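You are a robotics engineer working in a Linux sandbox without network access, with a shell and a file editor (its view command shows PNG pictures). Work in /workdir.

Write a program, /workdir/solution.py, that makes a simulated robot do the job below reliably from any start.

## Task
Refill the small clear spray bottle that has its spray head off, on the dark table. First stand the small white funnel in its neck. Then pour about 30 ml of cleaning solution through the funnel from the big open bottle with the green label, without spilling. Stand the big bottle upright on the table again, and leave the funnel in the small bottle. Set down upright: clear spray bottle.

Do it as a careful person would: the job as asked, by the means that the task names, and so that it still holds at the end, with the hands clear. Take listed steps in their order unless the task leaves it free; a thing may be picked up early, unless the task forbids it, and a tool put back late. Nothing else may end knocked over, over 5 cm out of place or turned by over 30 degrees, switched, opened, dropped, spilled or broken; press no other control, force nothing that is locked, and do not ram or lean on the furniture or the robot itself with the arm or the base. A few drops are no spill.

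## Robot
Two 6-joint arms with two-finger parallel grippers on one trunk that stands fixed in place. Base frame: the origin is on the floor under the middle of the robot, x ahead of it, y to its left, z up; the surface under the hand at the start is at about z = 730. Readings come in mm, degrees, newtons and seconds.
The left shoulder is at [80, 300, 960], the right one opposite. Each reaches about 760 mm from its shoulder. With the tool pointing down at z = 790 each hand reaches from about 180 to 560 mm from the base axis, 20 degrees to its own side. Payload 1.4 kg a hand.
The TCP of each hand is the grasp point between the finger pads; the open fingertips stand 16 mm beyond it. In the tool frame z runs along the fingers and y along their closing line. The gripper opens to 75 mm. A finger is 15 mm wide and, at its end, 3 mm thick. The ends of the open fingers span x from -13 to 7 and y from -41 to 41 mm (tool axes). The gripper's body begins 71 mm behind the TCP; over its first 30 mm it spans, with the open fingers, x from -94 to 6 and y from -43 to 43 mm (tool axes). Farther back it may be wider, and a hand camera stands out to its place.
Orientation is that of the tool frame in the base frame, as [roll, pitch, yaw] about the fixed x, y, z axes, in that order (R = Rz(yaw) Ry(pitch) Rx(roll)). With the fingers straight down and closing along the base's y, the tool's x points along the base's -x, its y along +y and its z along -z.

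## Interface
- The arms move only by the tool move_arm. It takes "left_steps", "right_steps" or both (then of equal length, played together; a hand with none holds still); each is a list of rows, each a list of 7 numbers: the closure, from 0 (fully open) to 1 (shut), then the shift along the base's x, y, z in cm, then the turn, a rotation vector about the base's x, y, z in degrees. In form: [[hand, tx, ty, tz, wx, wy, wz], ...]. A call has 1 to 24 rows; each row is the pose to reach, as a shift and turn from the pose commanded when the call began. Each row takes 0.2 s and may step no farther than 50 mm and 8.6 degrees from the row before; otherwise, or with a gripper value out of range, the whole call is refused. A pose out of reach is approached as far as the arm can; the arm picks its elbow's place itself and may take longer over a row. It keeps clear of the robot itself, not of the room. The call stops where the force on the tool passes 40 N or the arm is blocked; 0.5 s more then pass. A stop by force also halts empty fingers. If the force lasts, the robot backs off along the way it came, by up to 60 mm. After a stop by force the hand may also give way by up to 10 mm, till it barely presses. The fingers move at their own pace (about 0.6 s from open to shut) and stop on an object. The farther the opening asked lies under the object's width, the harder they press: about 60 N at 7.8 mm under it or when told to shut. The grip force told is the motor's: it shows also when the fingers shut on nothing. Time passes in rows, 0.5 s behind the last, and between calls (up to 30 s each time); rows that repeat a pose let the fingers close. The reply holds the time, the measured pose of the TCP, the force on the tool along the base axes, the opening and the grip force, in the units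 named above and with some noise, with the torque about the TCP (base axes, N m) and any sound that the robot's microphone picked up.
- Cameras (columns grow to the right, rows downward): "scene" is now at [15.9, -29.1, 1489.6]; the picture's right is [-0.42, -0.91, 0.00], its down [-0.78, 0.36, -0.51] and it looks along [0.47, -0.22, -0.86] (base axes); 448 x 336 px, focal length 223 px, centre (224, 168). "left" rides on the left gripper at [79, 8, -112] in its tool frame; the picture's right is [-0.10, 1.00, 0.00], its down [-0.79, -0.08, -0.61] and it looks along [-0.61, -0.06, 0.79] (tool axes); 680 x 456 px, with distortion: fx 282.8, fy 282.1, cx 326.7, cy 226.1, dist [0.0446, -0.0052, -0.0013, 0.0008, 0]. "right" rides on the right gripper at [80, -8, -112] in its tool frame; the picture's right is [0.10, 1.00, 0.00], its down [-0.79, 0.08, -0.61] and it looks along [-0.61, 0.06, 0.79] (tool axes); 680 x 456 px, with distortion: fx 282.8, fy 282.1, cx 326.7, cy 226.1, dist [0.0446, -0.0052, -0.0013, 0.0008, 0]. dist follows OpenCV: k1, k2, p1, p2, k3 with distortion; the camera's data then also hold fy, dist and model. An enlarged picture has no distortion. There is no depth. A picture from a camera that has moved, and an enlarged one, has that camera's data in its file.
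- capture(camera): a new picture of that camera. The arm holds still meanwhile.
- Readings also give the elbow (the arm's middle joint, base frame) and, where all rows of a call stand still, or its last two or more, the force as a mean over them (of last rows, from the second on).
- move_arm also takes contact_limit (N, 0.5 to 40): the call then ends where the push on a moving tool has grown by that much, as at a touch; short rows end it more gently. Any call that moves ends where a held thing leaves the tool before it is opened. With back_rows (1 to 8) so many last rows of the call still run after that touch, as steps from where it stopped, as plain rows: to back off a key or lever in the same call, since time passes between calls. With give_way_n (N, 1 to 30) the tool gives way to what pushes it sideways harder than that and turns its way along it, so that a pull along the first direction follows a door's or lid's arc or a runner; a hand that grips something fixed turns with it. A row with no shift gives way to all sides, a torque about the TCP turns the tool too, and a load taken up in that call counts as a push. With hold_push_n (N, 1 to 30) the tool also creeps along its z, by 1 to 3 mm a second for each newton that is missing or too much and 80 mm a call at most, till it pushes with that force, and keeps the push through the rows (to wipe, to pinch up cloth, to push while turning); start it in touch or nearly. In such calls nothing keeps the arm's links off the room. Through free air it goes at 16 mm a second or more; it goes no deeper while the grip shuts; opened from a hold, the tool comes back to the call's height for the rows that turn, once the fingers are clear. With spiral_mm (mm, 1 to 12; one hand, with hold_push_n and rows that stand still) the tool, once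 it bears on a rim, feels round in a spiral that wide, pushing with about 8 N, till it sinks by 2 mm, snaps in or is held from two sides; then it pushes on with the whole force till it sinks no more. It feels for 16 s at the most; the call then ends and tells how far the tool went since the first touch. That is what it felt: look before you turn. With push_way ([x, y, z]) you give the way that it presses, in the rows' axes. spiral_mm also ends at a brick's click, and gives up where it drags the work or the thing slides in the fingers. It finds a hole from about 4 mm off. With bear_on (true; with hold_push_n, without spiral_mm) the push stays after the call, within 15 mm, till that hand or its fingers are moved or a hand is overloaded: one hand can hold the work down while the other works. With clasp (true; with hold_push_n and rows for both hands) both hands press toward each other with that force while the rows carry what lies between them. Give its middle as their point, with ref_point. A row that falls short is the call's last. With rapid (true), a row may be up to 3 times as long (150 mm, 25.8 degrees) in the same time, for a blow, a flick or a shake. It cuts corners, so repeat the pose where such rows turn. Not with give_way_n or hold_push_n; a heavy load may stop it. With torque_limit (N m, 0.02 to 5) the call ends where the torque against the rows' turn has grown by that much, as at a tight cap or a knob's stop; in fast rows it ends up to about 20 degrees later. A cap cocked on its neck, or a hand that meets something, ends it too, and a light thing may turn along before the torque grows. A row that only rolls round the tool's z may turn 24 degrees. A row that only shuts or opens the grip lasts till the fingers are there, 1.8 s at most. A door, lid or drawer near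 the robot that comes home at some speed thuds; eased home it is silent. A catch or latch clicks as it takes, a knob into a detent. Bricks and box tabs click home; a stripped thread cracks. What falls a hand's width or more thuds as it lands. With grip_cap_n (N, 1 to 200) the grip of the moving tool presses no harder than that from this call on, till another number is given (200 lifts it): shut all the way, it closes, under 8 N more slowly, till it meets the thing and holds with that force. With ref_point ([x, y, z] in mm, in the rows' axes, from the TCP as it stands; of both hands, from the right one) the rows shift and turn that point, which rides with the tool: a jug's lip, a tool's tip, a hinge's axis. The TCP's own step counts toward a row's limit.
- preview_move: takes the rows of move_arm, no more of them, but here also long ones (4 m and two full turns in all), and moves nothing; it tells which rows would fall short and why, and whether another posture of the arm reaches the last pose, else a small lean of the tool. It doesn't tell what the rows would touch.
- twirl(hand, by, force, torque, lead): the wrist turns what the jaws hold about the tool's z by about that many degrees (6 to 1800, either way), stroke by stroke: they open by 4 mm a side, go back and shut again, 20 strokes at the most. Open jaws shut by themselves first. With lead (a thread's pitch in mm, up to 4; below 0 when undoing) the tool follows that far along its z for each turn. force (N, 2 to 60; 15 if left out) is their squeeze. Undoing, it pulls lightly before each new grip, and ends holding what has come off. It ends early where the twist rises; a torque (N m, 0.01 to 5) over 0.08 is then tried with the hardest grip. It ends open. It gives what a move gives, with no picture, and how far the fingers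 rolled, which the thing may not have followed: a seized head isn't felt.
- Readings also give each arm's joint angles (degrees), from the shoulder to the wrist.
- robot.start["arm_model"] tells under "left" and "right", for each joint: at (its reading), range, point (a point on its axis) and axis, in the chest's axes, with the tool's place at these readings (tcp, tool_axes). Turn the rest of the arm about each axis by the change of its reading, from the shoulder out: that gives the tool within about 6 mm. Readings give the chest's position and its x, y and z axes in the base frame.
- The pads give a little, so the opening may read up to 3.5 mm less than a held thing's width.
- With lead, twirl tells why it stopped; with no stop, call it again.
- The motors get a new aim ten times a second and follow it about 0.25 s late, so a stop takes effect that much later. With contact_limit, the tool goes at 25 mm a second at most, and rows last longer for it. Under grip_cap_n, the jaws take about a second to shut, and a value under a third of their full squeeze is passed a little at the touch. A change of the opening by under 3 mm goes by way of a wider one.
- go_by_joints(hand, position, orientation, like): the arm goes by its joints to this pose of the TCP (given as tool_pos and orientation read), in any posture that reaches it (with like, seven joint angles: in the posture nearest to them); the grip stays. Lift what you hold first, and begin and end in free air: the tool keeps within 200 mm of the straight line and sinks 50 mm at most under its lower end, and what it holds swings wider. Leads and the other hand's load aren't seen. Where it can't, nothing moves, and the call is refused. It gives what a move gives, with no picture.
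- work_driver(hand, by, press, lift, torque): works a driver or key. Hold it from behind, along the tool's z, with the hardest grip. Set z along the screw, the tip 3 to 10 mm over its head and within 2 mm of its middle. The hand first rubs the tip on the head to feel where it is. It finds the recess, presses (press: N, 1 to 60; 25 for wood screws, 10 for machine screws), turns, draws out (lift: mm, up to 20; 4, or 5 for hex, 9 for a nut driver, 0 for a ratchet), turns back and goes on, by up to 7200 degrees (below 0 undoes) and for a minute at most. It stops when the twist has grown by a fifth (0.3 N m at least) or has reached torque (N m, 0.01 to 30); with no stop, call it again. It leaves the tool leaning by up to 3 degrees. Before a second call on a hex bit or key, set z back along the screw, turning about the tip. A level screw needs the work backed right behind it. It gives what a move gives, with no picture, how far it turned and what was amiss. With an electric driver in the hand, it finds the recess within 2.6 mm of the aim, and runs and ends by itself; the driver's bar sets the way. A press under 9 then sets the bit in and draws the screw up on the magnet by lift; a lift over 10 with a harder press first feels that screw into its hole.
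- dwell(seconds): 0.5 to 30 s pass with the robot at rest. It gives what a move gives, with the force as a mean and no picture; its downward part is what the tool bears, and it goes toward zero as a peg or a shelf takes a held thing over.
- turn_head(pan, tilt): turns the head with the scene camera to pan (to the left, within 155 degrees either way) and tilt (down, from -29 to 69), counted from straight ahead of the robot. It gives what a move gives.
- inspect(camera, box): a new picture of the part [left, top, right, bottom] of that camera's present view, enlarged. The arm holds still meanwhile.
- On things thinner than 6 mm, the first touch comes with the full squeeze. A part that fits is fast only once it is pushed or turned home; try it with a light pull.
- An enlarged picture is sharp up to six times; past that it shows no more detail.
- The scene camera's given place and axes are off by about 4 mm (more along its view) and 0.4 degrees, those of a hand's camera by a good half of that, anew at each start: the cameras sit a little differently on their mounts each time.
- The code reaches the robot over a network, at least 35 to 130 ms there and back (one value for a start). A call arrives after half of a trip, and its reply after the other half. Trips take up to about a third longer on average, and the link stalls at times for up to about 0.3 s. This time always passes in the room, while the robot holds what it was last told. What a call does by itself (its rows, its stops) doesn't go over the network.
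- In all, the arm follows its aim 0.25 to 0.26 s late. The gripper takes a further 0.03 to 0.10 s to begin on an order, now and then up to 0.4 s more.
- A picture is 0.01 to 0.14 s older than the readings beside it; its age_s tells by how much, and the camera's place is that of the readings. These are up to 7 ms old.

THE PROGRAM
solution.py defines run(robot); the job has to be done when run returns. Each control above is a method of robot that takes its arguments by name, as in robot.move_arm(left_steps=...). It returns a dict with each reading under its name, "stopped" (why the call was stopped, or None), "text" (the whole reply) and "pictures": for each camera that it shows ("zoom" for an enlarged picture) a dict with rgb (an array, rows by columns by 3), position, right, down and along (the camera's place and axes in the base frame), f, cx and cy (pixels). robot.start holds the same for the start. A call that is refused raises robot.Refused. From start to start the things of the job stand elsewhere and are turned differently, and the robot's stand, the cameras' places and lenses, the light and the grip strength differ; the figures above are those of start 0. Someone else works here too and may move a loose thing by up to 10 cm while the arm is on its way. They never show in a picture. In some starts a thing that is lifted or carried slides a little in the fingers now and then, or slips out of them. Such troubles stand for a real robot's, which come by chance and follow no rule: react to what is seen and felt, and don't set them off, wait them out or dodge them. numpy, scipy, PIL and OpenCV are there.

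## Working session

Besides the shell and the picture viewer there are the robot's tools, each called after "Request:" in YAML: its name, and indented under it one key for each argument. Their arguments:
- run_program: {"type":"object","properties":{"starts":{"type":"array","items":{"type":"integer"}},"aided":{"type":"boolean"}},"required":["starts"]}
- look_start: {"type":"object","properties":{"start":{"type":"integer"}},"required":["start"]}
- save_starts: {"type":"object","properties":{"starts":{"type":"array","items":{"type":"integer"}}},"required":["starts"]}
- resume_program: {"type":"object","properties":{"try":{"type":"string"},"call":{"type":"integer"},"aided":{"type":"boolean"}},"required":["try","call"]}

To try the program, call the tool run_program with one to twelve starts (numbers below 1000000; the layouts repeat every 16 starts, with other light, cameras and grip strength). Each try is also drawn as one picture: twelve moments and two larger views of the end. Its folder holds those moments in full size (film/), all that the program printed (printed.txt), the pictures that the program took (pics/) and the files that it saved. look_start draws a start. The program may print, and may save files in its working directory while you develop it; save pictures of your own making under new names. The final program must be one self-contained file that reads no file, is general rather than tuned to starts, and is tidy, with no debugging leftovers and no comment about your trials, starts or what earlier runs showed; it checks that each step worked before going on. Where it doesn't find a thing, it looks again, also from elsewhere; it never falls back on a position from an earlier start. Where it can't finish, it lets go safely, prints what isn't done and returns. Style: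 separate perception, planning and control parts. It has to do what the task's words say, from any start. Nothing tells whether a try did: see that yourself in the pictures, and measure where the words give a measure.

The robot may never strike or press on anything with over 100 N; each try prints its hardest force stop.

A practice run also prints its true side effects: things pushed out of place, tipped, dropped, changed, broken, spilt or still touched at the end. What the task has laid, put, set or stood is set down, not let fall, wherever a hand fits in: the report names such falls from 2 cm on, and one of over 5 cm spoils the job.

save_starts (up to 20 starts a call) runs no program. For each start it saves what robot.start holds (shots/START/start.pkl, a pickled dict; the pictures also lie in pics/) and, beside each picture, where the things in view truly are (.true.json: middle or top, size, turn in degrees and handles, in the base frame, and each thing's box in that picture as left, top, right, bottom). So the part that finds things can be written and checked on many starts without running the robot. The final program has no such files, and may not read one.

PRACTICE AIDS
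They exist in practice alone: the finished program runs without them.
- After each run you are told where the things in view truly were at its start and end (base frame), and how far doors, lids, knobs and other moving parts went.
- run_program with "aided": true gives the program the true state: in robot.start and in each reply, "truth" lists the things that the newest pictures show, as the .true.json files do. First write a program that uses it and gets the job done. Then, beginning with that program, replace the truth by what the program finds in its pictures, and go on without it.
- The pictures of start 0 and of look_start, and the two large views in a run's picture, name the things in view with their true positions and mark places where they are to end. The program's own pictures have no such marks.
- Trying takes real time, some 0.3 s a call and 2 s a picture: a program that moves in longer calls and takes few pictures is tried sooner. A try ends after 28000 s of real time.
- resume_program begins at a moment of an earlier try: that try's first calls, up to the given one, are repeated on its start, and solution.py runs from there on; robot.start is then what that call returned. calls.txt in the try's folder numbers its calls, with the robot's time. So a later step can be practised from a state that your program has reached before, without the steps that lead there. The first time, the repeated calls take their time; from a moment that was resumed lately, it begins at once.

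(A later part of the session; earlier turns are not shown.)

Request:
run_program:
  starts: [232,233,234,235,236,237,238,239,240,241,242,243]

```text
start 232: the program ran to its end; ended at 191 s after 176 calls; force stops 0; side effects: none; picture: runs/056_start232/film.png
truly, at the start (base frame, mm): small white funnel middle [262.0, 12.0, 760.0], turned 65.0 degrees; white-topped spray bottle middle [416.0, -78.0, 777.0], turned 13.0 degrees; solution bottle middle [683.0, -223.0, 808.0], turned 38.0 degrees; dark table top [600.0, 292.0, 730.0], turned 180.0 degrees; white spray button middle [427.0, -220.0, 741.0], slid to -0.0 (shut 0.0, open 5.0); pink spray button middle [533.0, -146.0, 837.0], slid to -0.0 (shut 0.0, open 5.0); white spray head middle [458.0, -214.0, 740.0], turned 102.0 degrees; pink spray head middle [533.0, -146.0, 805.0], turned -140.0 degrees; pink-topped spray bottle middle [533.0, -146.0, 776.0], turned -140.0 degrees; dip tube of the white head middle [507.0, -200.0, 736.0], turned to 0.2 degrees (shut -32.0, open 32.0); purple spray button middle [589.0, -137.0, 837.0], slid to -0.0 (shut 0.0, open 5.0); dip tube of the pink head middle [536.0, -144.0, 756.0], turned to -0.1 degrees (shut -32.0, open 32.0); purple spray head middle [589.0, -137.0, 805.0], turned -30.0 degrees; purple-topped spray bottle middle [589.0, -137.0, 776.0], turned -30.0 degrees; dip tube of the purple head middle [585.0, -139.0, 756.0], turned to -0.1 degrees (shut -32.0, open 32.0); blue spray button middle [470.0, 650.0, 837.0], slid to -0.0 (shut 0.0, open 5.0)
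truly, at the end (base frame, mm): small white funnel middle [416.0, -78.0, 828.0], turned 19.0 degrees; white-topped spray bottle middle [416.0, -78.0, 777.0], turned 13.0 degrees; solution bottle middle [684.0, -226.0, 808.0], turned 38.0 degrees; dark table top [600.0, 292.0, 730.0], turned 180.0 degrees; white spray button middle [427.0, -220.0, 741.0], slid to -0.0 (shut 0.0, open 5.0); white spray head middle [458.0, -214.0, 740.0], turned 102.0 degrees; pink spray button middle [533.0, -146.0, 837.0], slid to -0.0 (shut 0.0, open 5.0); pink spray head middle [533.0, -146.0, 805.0], turned -140.0 degrees
truly, parts that move: white spray button slides from 0 (shut) to 5 (open) mm: -0 at the start, -0 to -0 on the way, -0 at the end; pink spray button slides from 0 (shut) to 5 (open) mm: -0 at the start, -0 to -0 on the way, -0 at the end; dip tube of the white head turns from -32 (shut) to 32 (open) degrees: 0.2 at the start, 0.2 to 0.2 on the way, 0.2 at the end; purple spray button slides from 0 (shut) to 5 (open) mm: -0 at the start, -0 to -0 on the way, -0 at the end; dip tube of the pink head turns from -32 (shut) to 32 (open) degrees: -0.1 at the start, -0.1 to -0.1 on the way, -0.1 at the end; dip tube of the purple head turns from -32 (shut) to 32 (open) degrees: -0.1 at the start, -0.1 to -0.1 on the way, -0.1 at the end; blue spray button slides from 0 (shut) to 5 (open) mm: -0 at the start, -0 to -0 on the way, -0 at the end; flip lid of the solution bottle turns from 0 (shut) to 150 (open) degrees: -0 at the start, -0 to -0 on the way, -0 at the end
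Done: the funnel stands in the spray bottle, which holds about 30 ml.

start 233: the program ran to its end; ended at 255 s after 218 calls; force stops 0; side effects: none; picture: runs/056_start233/film.png
truly, at the start (base frame, mm): small white funnel middle [203.0, -4.0, 760.0], turned 0.0 degrees; white-topped spray bottle middle [481.0, -194.0, 777.0], turned 99.0 degrees; solution bottle middle [693.0, -333.0, 808.0], turned 118.0 degrees; dark table top [600.0, 192.0, 730.0], turned 180.0 degrees; pink spray button middle [449.0, -281.0, 837.0], slid to -0.0 (shut 0.0, open 5.0); pink spray head middle [449.0, -281.0, 805.0], turned -140.0 degrees; white spray button middle [316.0, -287.0, 740.0], slid to -0.0 (shut 0.0, open 5.0); purple spray button middle [506.0, -273.0, 837.0], slid to -0.0 (shut 0.0, open 5.0); white spray head middle [344.0, -273.0, 740.0], turned 116.0 degrees; purple spray head middle [506.0, -273.0, 805.0], turned -30.0 degrees; pink-topped spray bottle middle [449.0, -281.0, 776.0], turned -140.0 degrees; dip tube of the white head middle [390.0, -251.0, 736.0], turned to 0.1 degrees (shut -32.0, open 32.0); dip tube of the pink head middle [452.0, -279.0, 756.0], turned to -0.1 degrees (shut -32.0, open 32.0); purple-topped spray bottle middle [506.0, -273.0, 776.0], turned -30.0 degrees; dip tube of the purple head middle [502.0, -275.0, 756.0], turned to -0.1 degrees (shut -32.0, open 32.0); blue spray button middle [470.0, 550.0, 837.0], slid to -0.0 (shut 0.0, open 5.0)
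truly, at the end (base frame, mm): small white funnel middle [481.0, -194.0, 828.0], turned 19.0 degrees; white-topped spray bottle middle [481.0, -194.0, 777.0], turned 99.0 degrees; solution bottle middle [695.0, -332.0, 808.0], turned 117.0 degrees; dark table top [600.0, 192.0, 730.0], turned 180.0 degrees; pink spray button middle [449.0, -281.0, 837.0], slid to -0.0 (shut 0.0, open 5.0); pink spray head middle [449.0, -281.0, 805.0], turned -140.0 degrees; white spray button middle [316.0, -287.0, 740.0], slid to -0.0 (shut 0.0, open 5.0); white spray head middle [344.0, -273.0, 740.0], turned 116.0 degrees; purple spray button middle [506.0, -273.0, 837.0], slid to -0.0 (shut 0.0, open 5.0); purple spray head middle [506.0, -273.0, 805.0], turned -30.0 degrees; dip tube of the white head middle [390.0, -251.0, 736.0], turned to 0.1 degrees (shut -32.0, open 32.0); pink-topped spray bottle middle [449.0, -281.0, 776.0], turned -140.0 degrees; dip tube of the pink head middle [452.0, -279.0, 756.0], turned to -0.1 degrees (shut -32.0, open 32.0); purple-topped spray bottle middle [506.0, -273.0, 776.0], turned -30.0 degrees; dip tube of the purple head middle [502.0, -275.0, 756.0], turned to -0.1 degrees (shut -32.0, open 32.0); blue spray button middle [470.0, 550.0, 837.0], slid to -0.0 (shut 0.0, open 5.0)
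truly, parts that move: pink spray button slides from 0 (shut) to 5 (open) mm: -0 at the start, -0 to -0 on the way, -0 at the end; white spray button slides from 0 (shut) to 5 (open) mm: -0 at the start, -0 to -0 on the way, -0 at the end; purple spray button slides from 0 (shut) to 5 (open) mm: -0 at the start, -0 to -0 on the way, -0 at the end; dip tube of the white head turns from -32 (shut) to 32 (open) degrees: 0.1 at the start, 0.1 to 0.1 on the way, 0.1 at the end; dip tube of the pink head turns from -32 (shut) to 32 (open) degrees: -0.1 at the start, -0.1 to -0.1 on the way, -0.1 at the end; dip tube of the purple head turns from -32 (shut) to 32 (open) degrees: -0.1 at the start, -0.1 to -0.1 on the way, -0.1 at the end; blue spray button slides from 0 (shut) to 5 (open) mm: -0 at the start, -0 to -0 on the way, -0 at the end; flip lid of the solution bottle turns from 0 (shut) to 150 (open) degrees: -0 at the start, -0 to -0 on the way, -0 at the end
Done: the funnel stands in the spray bottle, which holds about 30 ml.

start 234: the program ran to its end; ended at 219 s after 189 calls; force stops 0; side effects: none; picture: runs/056_start234/film.png
truly, at the start (base frame, mm): small white funnel middle [529.0, -3.0, 760.0], turned -111.0 degrees; white-topped spray bottle middle [537.0, -253.0, 777.0], turned -132.0 degrees; solution bottle middle [701.0, -279.0, 808.0], turned -96.0 degrees; dark table top [600.0, 292.0, 730.0], turned 180.0 degrees; white spray button middle [504.0, -234.0, 740.0], slid to -0.0 (shut 0.0, open 5.0); white spray head middle [533.0, -222.0, 740.0], turned -68.0 degrees; pink spray button middle [617.0, -181.0, 837.0], slid to -0.0 (shut 0.0, open 5.0); pink spray head middle [617.0, -181.0, 805.0], turned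 -140.0 degrees; blue spray button middle [470.0, 650.0, 837.0], slid to -0.0 (shut 0.0, open 5.0); dip tube of the white head middle [581.0, -206.0, 737.0], turned to 0.3 degrees (shut -32.0, open 32.0); blue spray head middle [470.0, 650.0, 805.0], turned 0.0 degrees; pink-topped spray bottle middle [617.0, -181.0, 776.0], turned -140.0 degrees
truly, at the end (base frame, mm): small white funnel middle [537.0, -253.0, 828.0], turned -133.0 degrees; white-topped spray bottle middle [537.0, -253.0, 777.0], turned -132.0 degrees; solution bottle middle [705.0, -278.0, 808.0], turned -95.0 degrees; dark table top [600.0, 292.0, 730.0], turned 180.0 degrees
truly, parts that move: white spray button slides from 0 (shut) to 5 (open) mm: -0 at the start, -0 to -0 on the way, -0 at the end; pink spray button slides from 0 (shut) to 5 (open) mm: -0 at the start, -0 to -0 on the way, -0 at the end; blue spray button slides from 0 (shut) to 5 (open) mm: -0 at the start, -0 to -0 on the way, -0 at the end; dip tube of the white head turns from -32 (shut) to 32 (open) degrees: 0.3 at the start, 0.3 to 0.3 on the way, 0.3 at the end; purple spray button slides from 0 (shut) to 5 (open) mm: -0 at the start, -0 to -0 on the way, -0 at the end; dip tube of the pink head turns from -32 (shut) to 32 (open) degrees: -0.1 at the start, -0.1 to -0.1 on the way, -0.1 at the end; dip tube of the purple head turns from -32 (shut) to 32 (open) degrees: -0.1 at the start, -0.1 to -0.1 on the way, -0.1 at the end; flip lid of the solution bottle turns from 0 (shut) to 150 (open) degrees: -0 at the start, -0 to -0 on the way, -0 at the end
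Trouble: the spray bottle with the funnel isn't where it was.
Done: the funnel stands in the spray bottle, which holds about 28 ml.

start 235: the program ran to its end; ended at 298 s after 253 calls; force stops 0; side effects: none; picture: runs/056_start235/film.png
truly, at the start (base frame, mm): small white funnel middle [588.0, 36.0, 760.0], turned -113.0 degrees; white-topped spray bottle middle [564.0, -82.0, 777.0], turned -1.0 degrees; solution bottle middle [753.0, -231.0, 808.0], turned 94.0 degrees; dark table top [600.0, 242.0, 730.0], turned 180.0 degrees; blue spray button middle [470.0, 600.0, 837.0], slid to -0.0 (shut 0.0, open 5.0); blue spray head middle [470.0, 600.0, 805.0], turned 0.0 degrees; blue-topped spray bottle middle [470.0, 600.0, 776.0], turned 0.0 degrees; white spray button middle [522.0, -310.0, 740.0], slid to -0.0 (shut 0.0, open 5.0); pink spray button middle [625.0, -231.0, 837.0], slid to -0.0 (shut 0.0, open 5.0)
truly, at the end (base frame, mm): small white funnel middle [564.0, -82.0, 828.0], turned -91.0 degrees; white-topped spray bottle middle [564.0, -82.0, 777.0], turned -1.0 degrees; solution bottle middle [755.0, -231.0, 808.0], turned 95.0 degrees; dark table top [600.0, 242.0, 730.0], turned 180.0 degrees
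truly, parts that move: blue spray button slides from 0 (shut) to 5 (open) mm: -0 at the start, -0 to -0 on the way, -0 at the end; white spray button slides from 0 (shut) to 5 (open) mm: -0 at the start, -0 to -0 on the way, -0 at the end; pink spray button slides from 0 (shut) to 5 (open) mm: -0 at the start, -0 to -0 on the way, -0 at the end; flip lid of the solution bottle turns from 0 (shut) to 150 (open) degrees: -0 at the start, -0 to -0 on the way, -0 at the end; purple spray button slides from 0 (shut) to 5 (open) mm: -0 at the start, -0 to -0 on the way, -0 at the end; dip tube of the pink head turns from -32 (shut) to 32 (open) degrees: -0.1 at the start, -0.1 to -0.1 on the way, -0.1 at the end; dip tube of the purple head turns from -32 (shut) to 32 (open) degrees: -0.1 at the start, -0.1 to -0.1 on the way, -0.1 at the end; dip tube of the white head turns from -32 (shut) to 32 (open) degrees: -0.1 at the start, -0.1 to -0.1 on the way, -0.1 at the end
Trouble: the funnel isn't where it was.
Done: the funnel stands in the spray bottle, which holds about 30 ml.

start 236: the program ran to its end; ended at 262 s after 246 calls; force stops 0; side effects: none; picture: runs/056_start236/film.png
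truly, at the start (base frame, mm): small white funnel middle [358.0, 188.0, 760.0], turned 158.0 degrees; white-topped spray bottle middle [483.0, 66.0, 777.0], turned -79.0 degrees; solution bottle middle [528.0, 299.0, 808.0], turned -23.0 degrees; dark table top [253.0, 595.0, 730.0], turned -135.0 degrees; pink spray button middle [473.0, 146.0, 837.0], slid to -0.0 (shut 0.0, open 5.0); pink spray head middle [473.0, 146.0, 805.0], turned -95.0 degrees; purple spray button middle [508.0, 192.0, 837.0], slid to -0.0 (shut 0.0, open 5.0); purple spray head middle [508.0, 192.0, 805.0], turned 15.0 degrees; white spray button middle [383.0, 48.0, 740.0], slid to -0.0 (shut 0.0, open 5.0); dip tube of the white head middle [410.0, 126.0, 736.0], turned to 0.1 degrees (shut -32.0, open 32.0); pink-topped spray bottle middle [473.0, 146.0, 776.0], turned -95.0 degrees; white spray head middle [393.0, 78.0, 740.0], turned 161.0 degrees; dip tube of the pink head middle [474.0, 150.0, 756.0], turned to -0.1 degrees (shut -32.0, open 32.0); purple-topped spray bottle middle [508.0, 192.0, 776.0], turned 15.0 degrees; dip tube of the purple head middle [506.0, 189.0, 756.0], turned to -0.1 degrees (shut -32.0, open 32.0)
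truly, at the end (base frame, mm): small white funnel middle [483.0, 66.0, 828.0], turned 102.0 degrees; white-topped spray bottle middle [483.0, 66.0, 777.0], turned -79.0 degrees; solution bottle middle [524.0, 298.0, 808.0], turned -17.0 degrees; dark table top [253.0, 595.0, 730.0], turned -135.0 degrees; pink spray button middle [473.0, 146.0, 837.0], slid to -0.0 (shut 0.0, open 5.0); purple spray button middle [508.0, 192.0, 837.0], slid to -0.0 (shut 0.0, open 5.0); pink spray head middle [473.0, 146.0, 805.0], turned -95.0 degrees; purple spray head middle [508.0, 192.0, 805.0], turned 15.0 degrees; pink-topped spray bottle middle [473.0, 146.0, 776.0], turned -95.0 degrees; dip tube of the white head middle [410.0, 126.0, 736.0], turned to 0.1 degrees (shut -32.0, open 32.0); purple-topped spray bottle middle [508.0, 192.0, 776.0], turned 15.0 degrees; dip tube of the pink head middle [474.0, 150.0, 756.0], turned to -0.1 degrees (shut -32.0, open 32.0)
truly, parts that move: pink spray button slides from 0 (shut) to 5 (open) mm: -0 at the start, -0 to -0 on the way, -0 at the end; purple spray button slides from 0 (shut) to 5 (open) mm: -0 at the start, -0 to -0 on the way, -0 at the end; white spray button slides from 0 (shut) to 5 (open) mm: -0 at the start, -0 to -0 on the way, -0 at the end; dip tube of the white head turns from -32 (shut) to 32 (open) degrees: 0.1 at the start, 0.1 to 0.1 on the way, 0.1 at the end; dip tube of the pink head turns from -32 (shut) to 32 (open) degrees: -0.1 at the start, -0.1 to -0.1 on the way, -0.1 at the end; dip tube of the purple head turns from -32 (shut) to 32 (open) degrees: -0.1 at the start, -0.1 to -0.1 on the way, -0.1 at the end; flip lid of the solution bottle turns from 0 (shut) to 150 (open) degrees: -0 at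 the start, -0 to -0 on the way, -0 at the end
Trouble: the funnel isn't where it was.
Trouble: no hand can bring the funnel to the spray bottle.
Done: the funnel stands in the spray bottle, which holds about 28 ml.

start 237: the program ran to its end; ended at 225 s after 184 calls; force stops 0; side effects: none; picture: runs/056_start237/film.png
truly, at the start (base frame, mm): small white funnel middle [364.0, -25.0, 760.0], turned 17.0 degrees; white-topped spray bottle middle [496.0, -96.0, 777.0], turned -83.0 degrees; solution bottle middle [704.0, -269.0, 808.0], turned 170.0 degrees; dark table top [650.0, 292.0, 730.0], turned 180.0 degrees; pink spray button middle [462.0, -181.0, 837.0], slid to -0.0 (shut 0.0, open 5.0); pink spray head middle [462.0, -181.0, 805.0], turned -140.0 degrees; white spray button middle [360.0, -258.0, 740.0], slid to -0.0 (shut 0.0, open 5.0); purple spray button middle [519.0, -173.0, 837.0], slid to -0.0 (shut 0.0, open 5.0); white spray head middle [391.0, -250.0, 740.0], turned 104.0 degrees; purple spray head middle [519.0, -173.0, 805.0], turned -30.0 degrees; pink-topped spray bottle middle [462.0, -181.0, 776.0], turned -140.0 degrees; dip tube of the pink head middle [465.0, -179.0, 756.0], turned to -0.1 degrees (shut -32.0, open 32.0); dip tube of the white head middle [440.0, -234.0, 741.0], turned to -0.1 degrees (shut -32.0, open 32.0); purple-topped spray bottle middle [519.0, -173.0, 776.0], turned -30.0 degrees; dip tube of the purple head middle [515.0, -175.0, 756.0], turned to -0.1 degrees (shut -32.0, open 32.0)
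truly, at the end (base frame, mm): small white funnel middle [496.0, -96.0, 828.0], turned -28.0 degrees; white-topped spray bottle middle [496.0, -96.0, 777.0], turned -83.0 degrees; solution bottle middle [705.0, -269.0, 808.0], turned 171.0 degrees; dark table top [650.0, 292.0, 730.0], turned 180.0 degrees; pink spray button middle [462.0, -181.0, 837.0], slid to -0.0 (shut 0.0, open 5.0); pink spray head middle [462.0, -181.0, 805.0], turned -140.0 degrees; white spray button middle [360.0, -258.0, 740.0], slid to -0.0 (shut 0.0, open 5.0); white spray head middle [391.0, -250.0, 740.0], turned 104.0 degrees; purple spray button middle [519.0, -173.0, 837.0], slid to -0.0 (shut 0.0, open 5.0); dip tube of the white head middle [440.0, -234.0, 741.0], turned to -0.1 degrees (shut -32.0, open 32.0); pink-topped spray bottle middle [462.0, -181.0, 776.0], turned -140.0 degrees; purple spray head middle [519.0, -173.0, 805.0], turned -30.0 degrees; dip tube of the pink head middle [465.0, -179.0, 756.0], turned to -0.1 degrees (shut -32.0, open 32.0)
truly, parts that move: pink spray button slides from 0 (shut) to 5 (open) mm: -0 at the start, -0 to -0 on the way, -0 at the end; white spray button slides from 0 (shut) to 5 (open) mm: -0 at the start, -0 to -0 on the way, -0 at the end; purple spray button slides from 0 (shut) to 5 (open) mm: -0 at the start, -0 to -0 on the way, -0 at the end; dip tube of the pink head turns from -32 (shut) to 32 (open) degrees: -0.1 at the start, -0.1 to -0.1 on the way, -0.1 at the end; dip tube of the white head turns from -32 (shut) to 32 (open) degrees: -0.1 at the start, -0.1 to -0.1 on the way, -0.1 at the end; dip tube of the purple head turns from -32 (shut) to 32 (open) degrees: -0.1 at the start, -0.1 to -0.1 on the way, -0.1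 at the end; flip lid of the solution bottle turns from 0 (shut) to 150 (open) degrees: -0 at the start, -0 to -0 on the way, -0 at the end
Trouble: the funnel isn't where it was.
Done: the funnel stands in the spray bottle, which holds about 29 ml.

start 238: the program ran to its end; ended at 286 s after 227 calls; force stops 0; side effects: none; picture: runs/056_start238/film.png
truly, at the start (base frame, mm): small white funnel middle [480.0, -115.0, 760.0], turned 177.0 degrees; white-topped spray bottle middle [515.0, -209.0, 777.0], turned -49.0 degrees; solution bottle middle [737.0, -209.0, 808.0], turned -90.0 degrees; dark table top [600.0, 242.0, 730.0], turned 180.0 degrees; white spray button middle [421.0, -333.0, 741.0], slid to -0.0 (shut 0.0, open 5.0); pink spray head middle [534.0, -318.0, 805.0], turned -140.0 degrees; white spray head middle [453.0, -327.0, 740.0], turned 99.0 degrees; purple spray button middle [589.0, -309.0, 837.0], slid to -0.0 (shut 0.0, open 5.0); dip tube of the white head middle [502.0, -314.0, 738.0], turned to -0.0 degrees (shut -32.0, open 32.0); pink-topped spray bottle middle [534.0, -318.0, 776.0], turned -140.0 degrees; blue spray button middle [470.0, 600.0, 837.0], slid to -0.0 (shut 0.0, open 5.0); purple spray head middle [589.0, -309.0, 805.0], turned -30.0 degrees; dip tube of the pink head middle [537.0, -316.0, 756.0], turned to -0.0 degrees (shut -32.0, open 32.0); blue spray head middle [470.0, 600.0, 805.0], turned 0.0 degrees; purple-topped spray bottle middle [589.0, -309.0, 776.0], turned -30.0 degrees; blue-topped spray bottle middle [470.0, 600.0, 776.0], turned 0.0 degrees
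truly, at the end (base frame, mm): small white funnel middle [515.0, -209.0, 828.0], turned 33.0 degrees; white-topped spray bottle middle [515.0, -209.0, 777.0], turned -49.0 degrees; solution bottle middle [739.0, -209.0, 808.0], turned -81.0 degrees; dark table top [600.0, 242.0, 730.0], turned 180.0 degrees; pink spray button middle [534.0, -318.0, 837.0], slid to -0.0 (shut 0.0, open 5.0); white spray button middle [421.0, -333.0, 741.0], slid to -0.0 (shut 0.0, open 5.0); white spray head middle [453.0, -327.0, 740.0], turned 99.0 degrees; pink spray head middle [534.0, -318.0, 805.0], turned -140.0 degrees
truly, parts that move: white spray button slides from 0 (shut) to 5 (open) mm: -0 at the start, -0 to -0 on the way, -0 at the end; purple spray button slides from 0 (shut) to 5 (open) mm: -0 at the start, -0 to -0 on the way, -0 at the end; dip tube of the white head turns from -32 (shut) to 32 (open) degrees: -0 at the start, -0 to -0 on the way, -0 at the end; blue spray button slides from 0 (shut) to 5 (open) mm: -0 at the start, -0 to -0 on the way, -0 at the end; dip tube of the pink head turns from -32 (shut) to 32 (open) degrees: -0 at the start, -0 to -0 on the way, -0 at the end; dip tube of the purple head turns from -32 (shut) to 32 (open) degrees: -0.1 at the start, -0.1 to -0.1 on the way, -0.1 at the end; pink spray button slides from 0 (shut) to 5 (open) mm: -0 at the start, -0 to -0 on the way, -0 at the end; flip lid of the solution bottle turns from 0 (shut) to 150 (open) degrees: -0 at the start, -0 to -0 on the way, -0 at the end
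Trouble: the funnel isn't where it was.
Done: the funnel stands in the spray bottle, which holds about 26 ml.

start 239: the program ran to its end; ended at 184 s after 170 calls; force stops 0; side effects: none; picture: runs/056_start239/film.png
truly, at the start (base frame, mm): small white funnel middle [373.0, -209.0, 760.0], turned 146.0 degrees; white-topped spray bottle middle [409.0, -364.0, 777.0], turned 30.0 degrees; solution bottle middle [740.0, -258.0, 808.0], turned 37.0 degrees; dark table top [650.0, 192.0, 730.0], turned -180.0 degrees; dip tube of the white head middle [313.0, -395.0, 737.0], turned to 0.3 degrees (shut -32.0, open 32.0); white spray head middle [352.0, -362.0, 740.0], turned 132.0 degrees; white spray button middle [375.0, -341.0, 740.0], slid to -0.0 (shut 0.0, open 5.0); pink spray button middle [583.0, -333.0, 837.0], slid to -0.0 (shut 0.0, open 5.0); pink spray head middle [583.0, -333.0, 805.0], turned -140.0 degrees; blue spray button middle [520.0, 550.0, 837.0], slid to -0.0 (shut 0.0, open 5.0); blue spray head middle [520.0, 550.0, 805.0], turned 0.0 degrees; pink-topped spray bottle middle [583.0, -333.0, 776.0], turned -140.0 degrees; purple spray button middle [639.0, -324.0, 837.0], slid to -0.0 (shut 0.0, open 5.0); blue-topped spray bottle middle [520.0, 550.0, 776.0], turned 0.0 degrees; dip tube of the pink head middle [586.0, -331.0, 756.0], turned to -0.1 degrees (shut -32.0, open 32.0); purple spray head middle [639.0, -324.0, 805.0], turned -30.0 degrees
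truly, at the end (base frame, mm): small white funnel middle [409.0, -364.0, 828.0], turned 120.0 degrees; white-topped spray bottle middle [409.0, -364.0, 777.0], turned 30.0 degrees; solution bottle middle [744.0, -261.0, 808.0], turned 30.0 degrees; dark table top [650.0, 192.0, 730.0], turned -180.0 degrees; dip tube of the white head middle [313.0, -395.0, 737.0], turned to 0.3 degrees (shut -32.0, open 32.0); white spray head middle [352.0, -362.0, 740.0], turned 132.0 degrees; white spray button middle [375.0, -341.0, 740.0], slid to -0.0 (shut 0.0, open 5.0); pink spray button middle [583.0, -333.0, 837.0], slid to -0.0 (shut 0.0, open 5.0); pink spray head middle [583.0, -333.0, 805.0], turned -140.0 degrees
truly, parts that move: dip tube of the white head turns from -32 (shut) to 32 (open) degrees: 0.3 at the start, 0.3 to 0.3 on the way, 0.3 at the end; white spray button slides from 0 (shut) to 5 (open) mm: -0 at the start, -0 to -0 on the way, -0 at the end; pink spray button slides from 0 (shut) to 5 (open) mm: -0 at the start, -0 to -0 on the way, -0 at the end; blue spray button slides from 0 (shut) to 5 (open) mm: -0 at the start, -0 to -0 on the way, -0 at the end; purple spray button slides from 0 (shut) to 5 (open) mm: -0 at the start, -0 to -0 on the way, -0 at the end; dip tube of the pink head turns from -32 (shut) to 32 (open) degrees: -0.1 at the start, -0.1 to -0.1 on the way, -0.1 at the end; dip tube of the purple head turns from -32 (shut) to 32 (open) degrees: -0.1 at the start, -0.1 to -0.1 on the way, -0.1 at the end; flip lid of the solution bottle turns from 0 (shut) to 150 (open) degrees: -0 at the start, -0 to -0 on the way, -0 at the end
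Done: the funnel stands in the spray bottle, which holds about 34 ml.

start 240: the program ran to its end; ended at 178 s after 176 calls; force stops 0; side effects: none; picture: runs/056_start240/film.png
truly, at the start (base frame, mm): small white funnel middle [412.0, -72.0, 760.0], turned 173.0 degrees; white-topped spray bottle middle [318.0, -72.0, 777.0], turned -176.0 degrees; solution bottle middle [583.0, -88.0, 808.0], turned 130.0 degrees; dark table top [600.0, 292.0, 730.0], turned 180.0 degrees; pink spray button middle [419.0, -181.0, 837.0], slid to -0.0 (shut 0.0, open 5.0); pink spray head middle [419.0, -181.0, 805.0], turned -140.0 degrees; purple spray button middle [476.0, -173.0, 837.0], slid to -0.0 (shut 0.0, open 5.0); white spray button middle [280.0, -197.0, 740.0], slid to -0.0 (shut 0.0, open 5.0); white spray head middle [309.0, -184.0, 740.0], turned 115.0 degrees; purple spray head middle [476.0, -173.0, 805.0], turned -30.0 degrees; pink-topped spray bottle middle [419.0, -181.0, 776.0], turned -140.0 degrees; dip tube of the white head middle [356.0, -164.0, 736.0], turned to 0.1 degrees (shut -32.0, open 32.0); dip tube of the pink head middle [422.0, -179.0, 756.0], turned to -0.1 degrees (shut -32.0, open 32.0); purple-topped spray bottle middle [476.0, -173.0, 776.0], turned -30.0 degrees; dip tube of the purple head middle [472.0, -175.0, 756.0], turned to -0.1 degrees (shut -32.0, open 32.0); blue spray button middle [470.0, 650.0, 837.0], slid to -0.0 (shut 0.0, open 5.0)
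truly, at the end (base frame, mm): small white funnel middle [318.0, -72.0, 828.0], turned -176.0 degrees; white-topped spray bottle middle [318.0, -72.0, 777.0], turned -176.0 degrees; solution bottle middle [585.0, -88.0, 808.0], turned 129.0 degrees; dark table top [600.0, 292.0, 730.0], turned 180.0 degrees; pink spray button middle [419.0, -181.0, 837.0], slid to -0.0 (shut 0.0, open 5.0); pink spray head middle [419.0, -181.0, 805.0], turned -140.0 degrees; white spray head middle [309.0, -184.0, 740.0], turned 115.0 degrees; purple spray button middle [476.0, -173.0, 837.0], slid to -0.0 (shut 0.0, open 5.0); purple spray head middle [476.0, -173.0, 805.0], turned -30.0 degrees; pink-topped spray bottle middle [419.0, -181.0, 776.0], turned -140.0 degrees; dip tube of the white head middle [356.0, -164.0, 736.0], turned to 0.1 degrees (shut -32.0, open 32.0); dip tube of the pink head middle [422.0, -179.0, 756.0], turned to -0.1 degrees (shut -32.0, open 32.0); purple-topped spray bottle middle [476.0, -173.0, 776.0], turned -30.0 degrees; dip tube of the purple head middle [472.0, -175.0, 756.0], turned to -0.1 degrees (shut -32.0, open 32.0)
truly, parts that move: pink spray button slides from 0 (shut) to 5 (open) mm: -0 at the start, -0 to -0 on the way, -0 at the end; purple spray button slides from 0 (shut) to 5 (open) mm: -0 at the start, -0 to -0 on the way, -0 at the end; white spray button slides from 0 (shut) to 5 (open) mm: -0 at the start, -0 to -0 on the way, -0 at the end; dip tube of the white head turns from -32 (shut) to 32 (open) degrees: 0.1 at the start, 0.1 to 0.1 on the way, 0.1 at the end; dip tube of the pink head turns from -32 (shut) to 32 (open) degrees: -0.1 at the start, -0.1 to -0.1 on the way, -0.1 at the end; dip tube of the purple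 head turns from -32 (shut) to 32 (open) degrees: -0.1 at the start, -0.1 to -0.1 on the way, -0.1 at the end; blue spray button slides from 0 (shut) to 5 (open) mm: -0 at the start, -0 to -0 on the way, -0 at the end; flip lid of the solution bottle turns from 0 (shut) to 150 (open) degrees: -0 at the start, -0 to -0 on the way, -0 at the end
Done: the funnel stands in the spray bottle, which holds about 29 ml.

start 241: the program ran to its end; ended at 279 s after 237 calls; force stops 0; side effects: none; picture: runs/056_start241/film.png
truly, at the start (base frame, mm): small white funnel middle [311.0, -199.0, 760.0], turned 94.0 degrees; white-topped spray bottle middle [403.0, -244.0, 777.0], turned -152.0 degrees; solution bottle middle [678.0, -285.0, 808.0], turned -49.0 degrees; dark table top [600.0, 192.0, 730.0], turned -180.0 degrees; pink spray button middle [497.0, -281.0, 837.0], slid to -0.0 (shut 0.0, open 5.0); pink spray head middle [497.0, -281.0, 805.0], turned -140.0 degrees; white spray button middle [385.0, -331.0, 741.0], slid to -0.0 (shut 0.0, open 5.0); white spray head middle [415.0, -320.0, 740.0], turned -71.0 degrees; purple spray button middle [554.0, -273.0, 837.0], slid to -0.0 (shut 0.0, open 5.0); pink-topped spray bottle middle [497.0, -281.0, 776.0], turned -140.0 degrees; dip tube of the white head middle [464.0, -306.0, 737.0], turned to 0.0 degrees (shut -32.0, open 32.0); purple spray head middle [554.0, -273.0, 805.0], turned -30.0 degrees; dip tube of the pink head middle [500.0, -279.0, 756.0], turned to -0.1 degrees (shut -32.0, open 32.0); blue spray button middle [470.0, 550.0, 837.0], slid to -0.0 (shut 0.0, open 5.0); blue spray head middle [470.0, 550.0, 805.0], turned 0.0 degrees; purple-topped spray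 bottle middle [554.0, -273.0, 776.0], turned -30.0 degrees
truly, at the end (base frame, mm): small white funnel middle [403.0, -244.0, 828.0], turned 41.0 degrees; white-topped spray bottle middle [403.0, -244.0, 777.0], turned -152.0 degrees; solution bottle middle [678.0, -294.0, 808.0], turned -55.0 degrees; dark table top [600.0, 192.0, 730.0], turned -180.0 degrees; pink spray button middle [497.0, -281.0, 837.0], slid to -0.0 (shut 0.0, open 5.0); pink spray head middle [497.0, -281.0, 805.0], turned -140.0 degrees; white spray button middle [385.0, -331.0, 741.0], slid to -0.0 (shut 0.0, open 5.0); white spray head middle [415.0, -320.0, 740.0], turned -71.0 degrees; purple spray button middle [554.0, -273.0, 837.0], slid to -0.0 (shut 0.0, open 5.0); pink-topped spray bottle middle [497.0, -281.0, 776.0], turned -140.0 degrees; dip tube of the white head middle [464.0, -306.0, 737.0], turned to 0.0 degrees (shut -32.0, open 32.0); purple spray head middle [554.0, -273.0, 805.0], turned -30.0 degrees; dip tube of the pink head middle [500.0, -279.0, 756.0], turned to -0.1 degrees (shut -32.0, open 32.0); blue spray button middle [470.0, 550.0, 837.0], slid to -0.0 (shut 0.0, open 5.0); blue spray head middle [470.0, 550.0, 805.0], turned 0.0 degrees
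truly, parts that move: pink spray button slides from 0 (shut) to 5 (open) mm: -0 at the start, -0 to -0 on the way, -0 at the end; white spray button slides from 0 (shut) to 5 (open) mm: -0 at the start, -0 to -0 on the way, -0 at the end; purple spray button slides from 0 (shut) to 5 (open) mm: -0 at the start, -0 to -0 on the way, -0 at the end; dip tube of the white head turns from -32 (shut) to 32 (open) degrees: 0 at the start, 0 to 0 on the way, 0 at the end; dip tube of the pink head turns from -32 (shut) to 32 (open) degrees: -0.1 at the start, -0.1 to -0.1 on the way, -0.1 at the end; blue spray button slides from 0 (shut) to 5 (open) mm: -0 at the start, -0 to -0 on the way, -0 at the end; dip tube of the purple head turns from -32 (shut) to 32 (open) degrees: -0.1 at the start, -0.1 to -0.1 on the way, -0.1 at the end; flip lid of the solution bottle turns from 0 (shut) to 150 (open) degrees: -0 at the start, -0 to -0 on the way, -0 at the end
Trouble: the funnel isn't where it was.
Trouble: the solution bottle has slid in the fingers.
Done: the funnel stands in the spray bottle, which holds about 28 ml.

start 242: the program ran to its end; ended at 185 s after 169 calls; force stops 0; side effects: none; picture: runs/056_start242/film.png
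truly, at the start (base frame, mm): small white funnel middle [274.0, 26.0, 760.0], turned -159.0 degrees; white-topped spray bottle middle [422.0, -76.0, 777.0], turned -60.0 degrees; solution bottle middle [780.0, -278.0, 808.0], turned -113.0 degrees; dark table top [600.0, 242.0, 730.0], turned -180.0 degrees; blue-topped spray bottle middle [470.0, 600.0, 776.0], turned 0.0 degrees; folded duster middle [698.0, 435.0, 741.0]; white spray button middle [428.0, -219.0, 740.0], slid to -0.0 (shut 0.0, open 5.0); pink spray button middle [533.0, -151.0, 837.0], slid to -0.0 (shut 0.0, open 5.0); white spray head middle [457.0, -207.0, 740.0], turned 111.0 degrees; green spray head middle [580.0, 620.0, 807.0], turned -120.0 degrees; pink spray head middle [533.0, -151.0, 805.0], turned -140.0 degrees; green-topped spray bottle middle [580.0, 620.0, 777.0], turned -120.0 degrees; dip tube of the green head middle [579.0, 616.0, 756.0], turned to -0.1 degrees (shut -32.0, open 32.0); pink-topped spray bottle middle [533.0, -151.0, 776.0], turned -140.0 degrees; dip tube of the white head middle [504.0, -188.0, 736.0], turned to 0.4 degrees (shut -32.0, open 32.0); purple spray button middle [589.0, -142.0, 837.0], slid to -0.0 (shut 0.0, open 5.0)
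truly, at the end (base frame, mm): small white funnel middle [422.0, -76.0, 828.0], turned 174.0 degrees; white-topped spray bottle middle [422.0, -76.0, 777.0], turned -60.0 degrees; solution bottle middle [780.0, -279.0, 808.0], turned -109.0 degrees; dark table top [600.0, 242.0, 730.0], turned -180.0 degrees; white spray button middle [428.0, -219.0, 740.0], slid to -0.0 (shut 0.0, open 5.0); white spray head middle [457.0, -207.0, 740.0], turned 111.0 degrees; pink spray button middle [533.0, -151.0, 837.0], slid to -0.0 (shut 0.0, open 5.0); pink spray head middle [533.0, -151.0, 805.0], turned -140.0 degrees
truly, parts that move: white spray button slides from 0 (shut) to 5 (open) mm: -0 at the start, -0 to -0 on the way, -0 at the end; pink spray button slides from 0 (shut) to 5 (open) mm: -0 at the start, -0 to -0 on the way, -0 at the end; dip tube of the green head turns from -32 (shut) to 32 (open) degrees: -0.1 at the start, -0.1 to -0.1 on the way, -0.1 at the end; dip tube of the white head turns from -32 (shut) to 32 (open) degrees: 0.4 at the start, 0.4 to 0.4 on the way, 0.4 at the end; purple spray button slides from 0 (shut) to 5 (open) mm: -0 at the start, -0 to -0 on the way, -0 at the end; dip tube of the pink head turns from -32 (shut) to 32 (open) degrees: -0.1 at the start, -0.1 to -0.1 on the way, -0.1 at the end; dip tube of the purple head turns from -32 (shut) to 32 (open) degrees: -0.1 at the start, -0.1 to -0.1 on the way, -0.1 at the end; flip lid of the solution bottle turns from 0 (shut) to 150 (open) degrees: -0 at the start, -0 to -0 on the way, -0 at the end
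Done: the funnel stands in the spray bottle, which holds about 27 ml.

start 243: the program ran to its end; ended at 208 s after 181 calls; force stops 0; side effects: none; picture: runs/056_start243/film.png
truly, at the start (base frame, mm): small white funnel middle [362.0, 208.0, 760.0], turned 26.0 degrees; white-topped spray bottle middle [451.0, 3.0, 777.0], turned 51.0 degrees; solution bottle middle [476.0, 317.0, 808.0], turned 151.0 degrees; dark table top [253.0, 595.0, 730.0], turned -135.0 degrees; pink spray button middle [450.0, 124.0, 837.0], slid to -0.0 (shut 0.0, open 5.0); pink spray head middle [450.0, 124.0, 805.0], turned -95.0 degrees; purple spray button middle [485.0, 170.0, 837.0], slid to -0.0 (shut 0.0, open 5.0); purple spray head middle [485.0, 170.0, 805.0], turned 15.0 degrees; white spray button middle [366.0, 41.0, 740.0], slid to -0.0 (shut 0.0, open 5.0); pink-topped spray bottle middle [450.0, 124.0, 776.0], turned -95.0 degrees; dip tube of the white head middle [399.0, 117.0, 737.0], turned to 0.3 degrees (shut -32.0, open 32.0); white spray head middle [378.0, 70.0, 740.0], turned -22.0 degrees; dip tube of the pink head middle [451.0, 127.0, 756.0], turned to -0.1 degrees (shut -32.0, open 32.0); purple-topped spray bottle middle [485.0, 170.0, 776.0], turned 15.0 degrees; dip tube of the purple head middle [483.0, 166.0, 756.0], turned to -0.1 degrees (shut -32.0, open 32.0)
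truly, at the end (base frame, mm): small white funnel middle [451.0, 3.0, 828.0], turned -8.0 degrees; white-topped spray bottle middle [451.0, 3.0, 777.0], turned 51.0 degrees; solution bottle middle [477.0, 317.0, 808.0], turned 149.0 degrees; dark table top [253.0, 595.0, 730.0], turned -135.0 degrees; pink spray button middle [450.0, 124.0, 837.0], slid to -0.0 (shut 0.0, open 5.0); purple spray button middle [485.0, 170.0, 837.0], slid to -0.0 (shut 0.0, open 5.0); pink spray head middle [450.0, 124.0, 805.0], turned -95.0 degrees; purple spray head middle [485.0, 170.0, 805.0], turned 15.0 degrees; pink-topped spray bottle middle [450.0, 124.0, 776.0], turned -95.0 degrees; dip tube of the white head middle [399.0, 117.0, 737.0], turned to 0.3 degrees (shut -32.0, open 32.0); purple-topped spray bottle middle [485.0, 170.0, 776.0], turned 15.0 degrees; dip tube of the pink head middle [451.0, 127.0, 756.0], turned to -0.1 degrees (shut -32.0, open 32.0); dip tube of the purple head middle [483.0, 166.0, 756.0], turned to -0.1 degrees (shut -32.0, open 32.0)
truly, parts that move: pink spray button slides from 0 (shut) to 5 (open) mm: -0 at the start, -0 to -0 on the way, -0 at the end; purple spray button slides from 0 (shut) to 5 (open) mm: -0 at the start, -0 to -0 on the way, -0 at the end; white spray button slides from 0 (shut) to 5 (open) mm: -0 at the start, -0 to -0 on the way, -0 at the end; dip tube of the white head turns from -32 (shut) to 32 (open) degrees: 0.3 at the start, 0.3 to 0.3 on the way, 0.3 at the end; dip tube of the pink head turns from -32 (shut) to 32 (open) degrees: -0.1 at the start, -0.1 to -0.1 on the way, -0.1 at the end; dip tube of the purple head turns from -32 (shut) to 32 (open) degrees: -0.1 at the start, -0.1 to -0.1 on the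 way, -0.1 at the end; flip lid of the solution bottle turns from 0 (shut) to 150 (open) degrees: -0 at the start, -0 to -0 on the way, -0 at the end
Done: the funnel stands in the spray bottle, which holds about 29 ml.
```

```bash
cd /workdir && cmp solution.py dev/final_ctx16b.py && echo same && python3 dev/t60.py 56 "{8:(416,-78),9:(481,-194),10:(537,-253),11:(564,-82)}"; cat dev/t60.py; ls
```

```text
same
import glob,json,cv2,numpy as np,sys
LAY={12:(483,66),13:(496,-96),14:(515,-209),15:(409,-364),0:(318,-72),1:(403,-244),2:(422,-76),3:(451,3),4:(494,-319),5:(468,-337),6:(242,-213),7:(399,-62)}
LAY.update(eval(sys.argv[2]) if sys.argv[2:] else {})
R='%03d'%int(sys.argv[1]); S={int(d.split('start')[1]):LAY[int(d.split('start')[1])%16] for d in sorted(glob.glob('runs/'+R+'_*'))}
def proj(j,p):
    d=np.array(p)-j['position']; z=d@j['along']; return np.array([j['cx']+j['f']*(d@j['right'])/z,j['cy']+j['f']*(d@j['down'])/z]),j['f']/z
A=[];B=[]
for s,xy in S.items():
    fs=sorted(glob.glob(f'runs/{R}_start{s}/pics/*.json')); J=[json.load(open(f)) for f in fs]
    k=[i for i,j in enumerate(J) if j['position'][2]<1300 and j['f']>450][-1]
    im=cv2.imread(fs[k][:-4]+'png'); j=J[k]
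    up=proj(j,[*xy,820])[0]-proj(j,[*xy,740])[0]; ang=np.degrees(np.arctan2(up[0],-up[1]))
    M=cv2.getRotationMatrix2D((340,228),ang,1.0); M[:,2]+=(170-340,240-228)
    im=cv2.warpAffine(im,M,(340,480)); im=np.clip(im*1.35,0,255).astype('u1')
    cv2.putText(im,f"{s} {open(f'runs/{R}_start{s}/printed.txt').read().split()[-2]} ml",(3,20),0,0.7,(0,255,255),2); A.append(im)
    # head: stitch the last tiles
    T=[(f,j) for f,j in zip(fs,J) if j['position'][2]>1300 and j['f']>500][-9:]
    big=np.zeros((1700,2100,3),'u1'); j0=dict(T[0][1],cx=1050,cy=850)
    for f,j in T:
        t=cv2.imread(f[:-4]+'png'); x,y=int(1050-j['cx']),int(850-j['cy']); big[y:y+336,x:x+448]=t
    u,sc=proj(j0,[*xy,755]); u=u.astype(int); r=int(110*sc)
    im=cv2.resize(big[u[1]-r:u[1]+r,u[0]-r:u[0]+r],(360,360),interpolation=cv2.INTER_CUBIC); im=np.clip(im*1.4,0,255).astype('u1')
    cv2.putText(im,str(s),(3,20),0,0.7,(0,255,255),2); B.append(im)
while len(A)<12: A.append(A[0]*0); B.append(B[0]*0)
cv2.imwrite('/tmp/a.png',np.vstack([np.hstack(A[i:i+4]) for i in (0,4,8)]))
cv2.imwrite('/tmp/b.png',np.vstack([np.hstack(B[i:i+4]) for i in (0,4,8)]))
__pycache__
dev
pics
runs
shots
solution.py
src
start0
```

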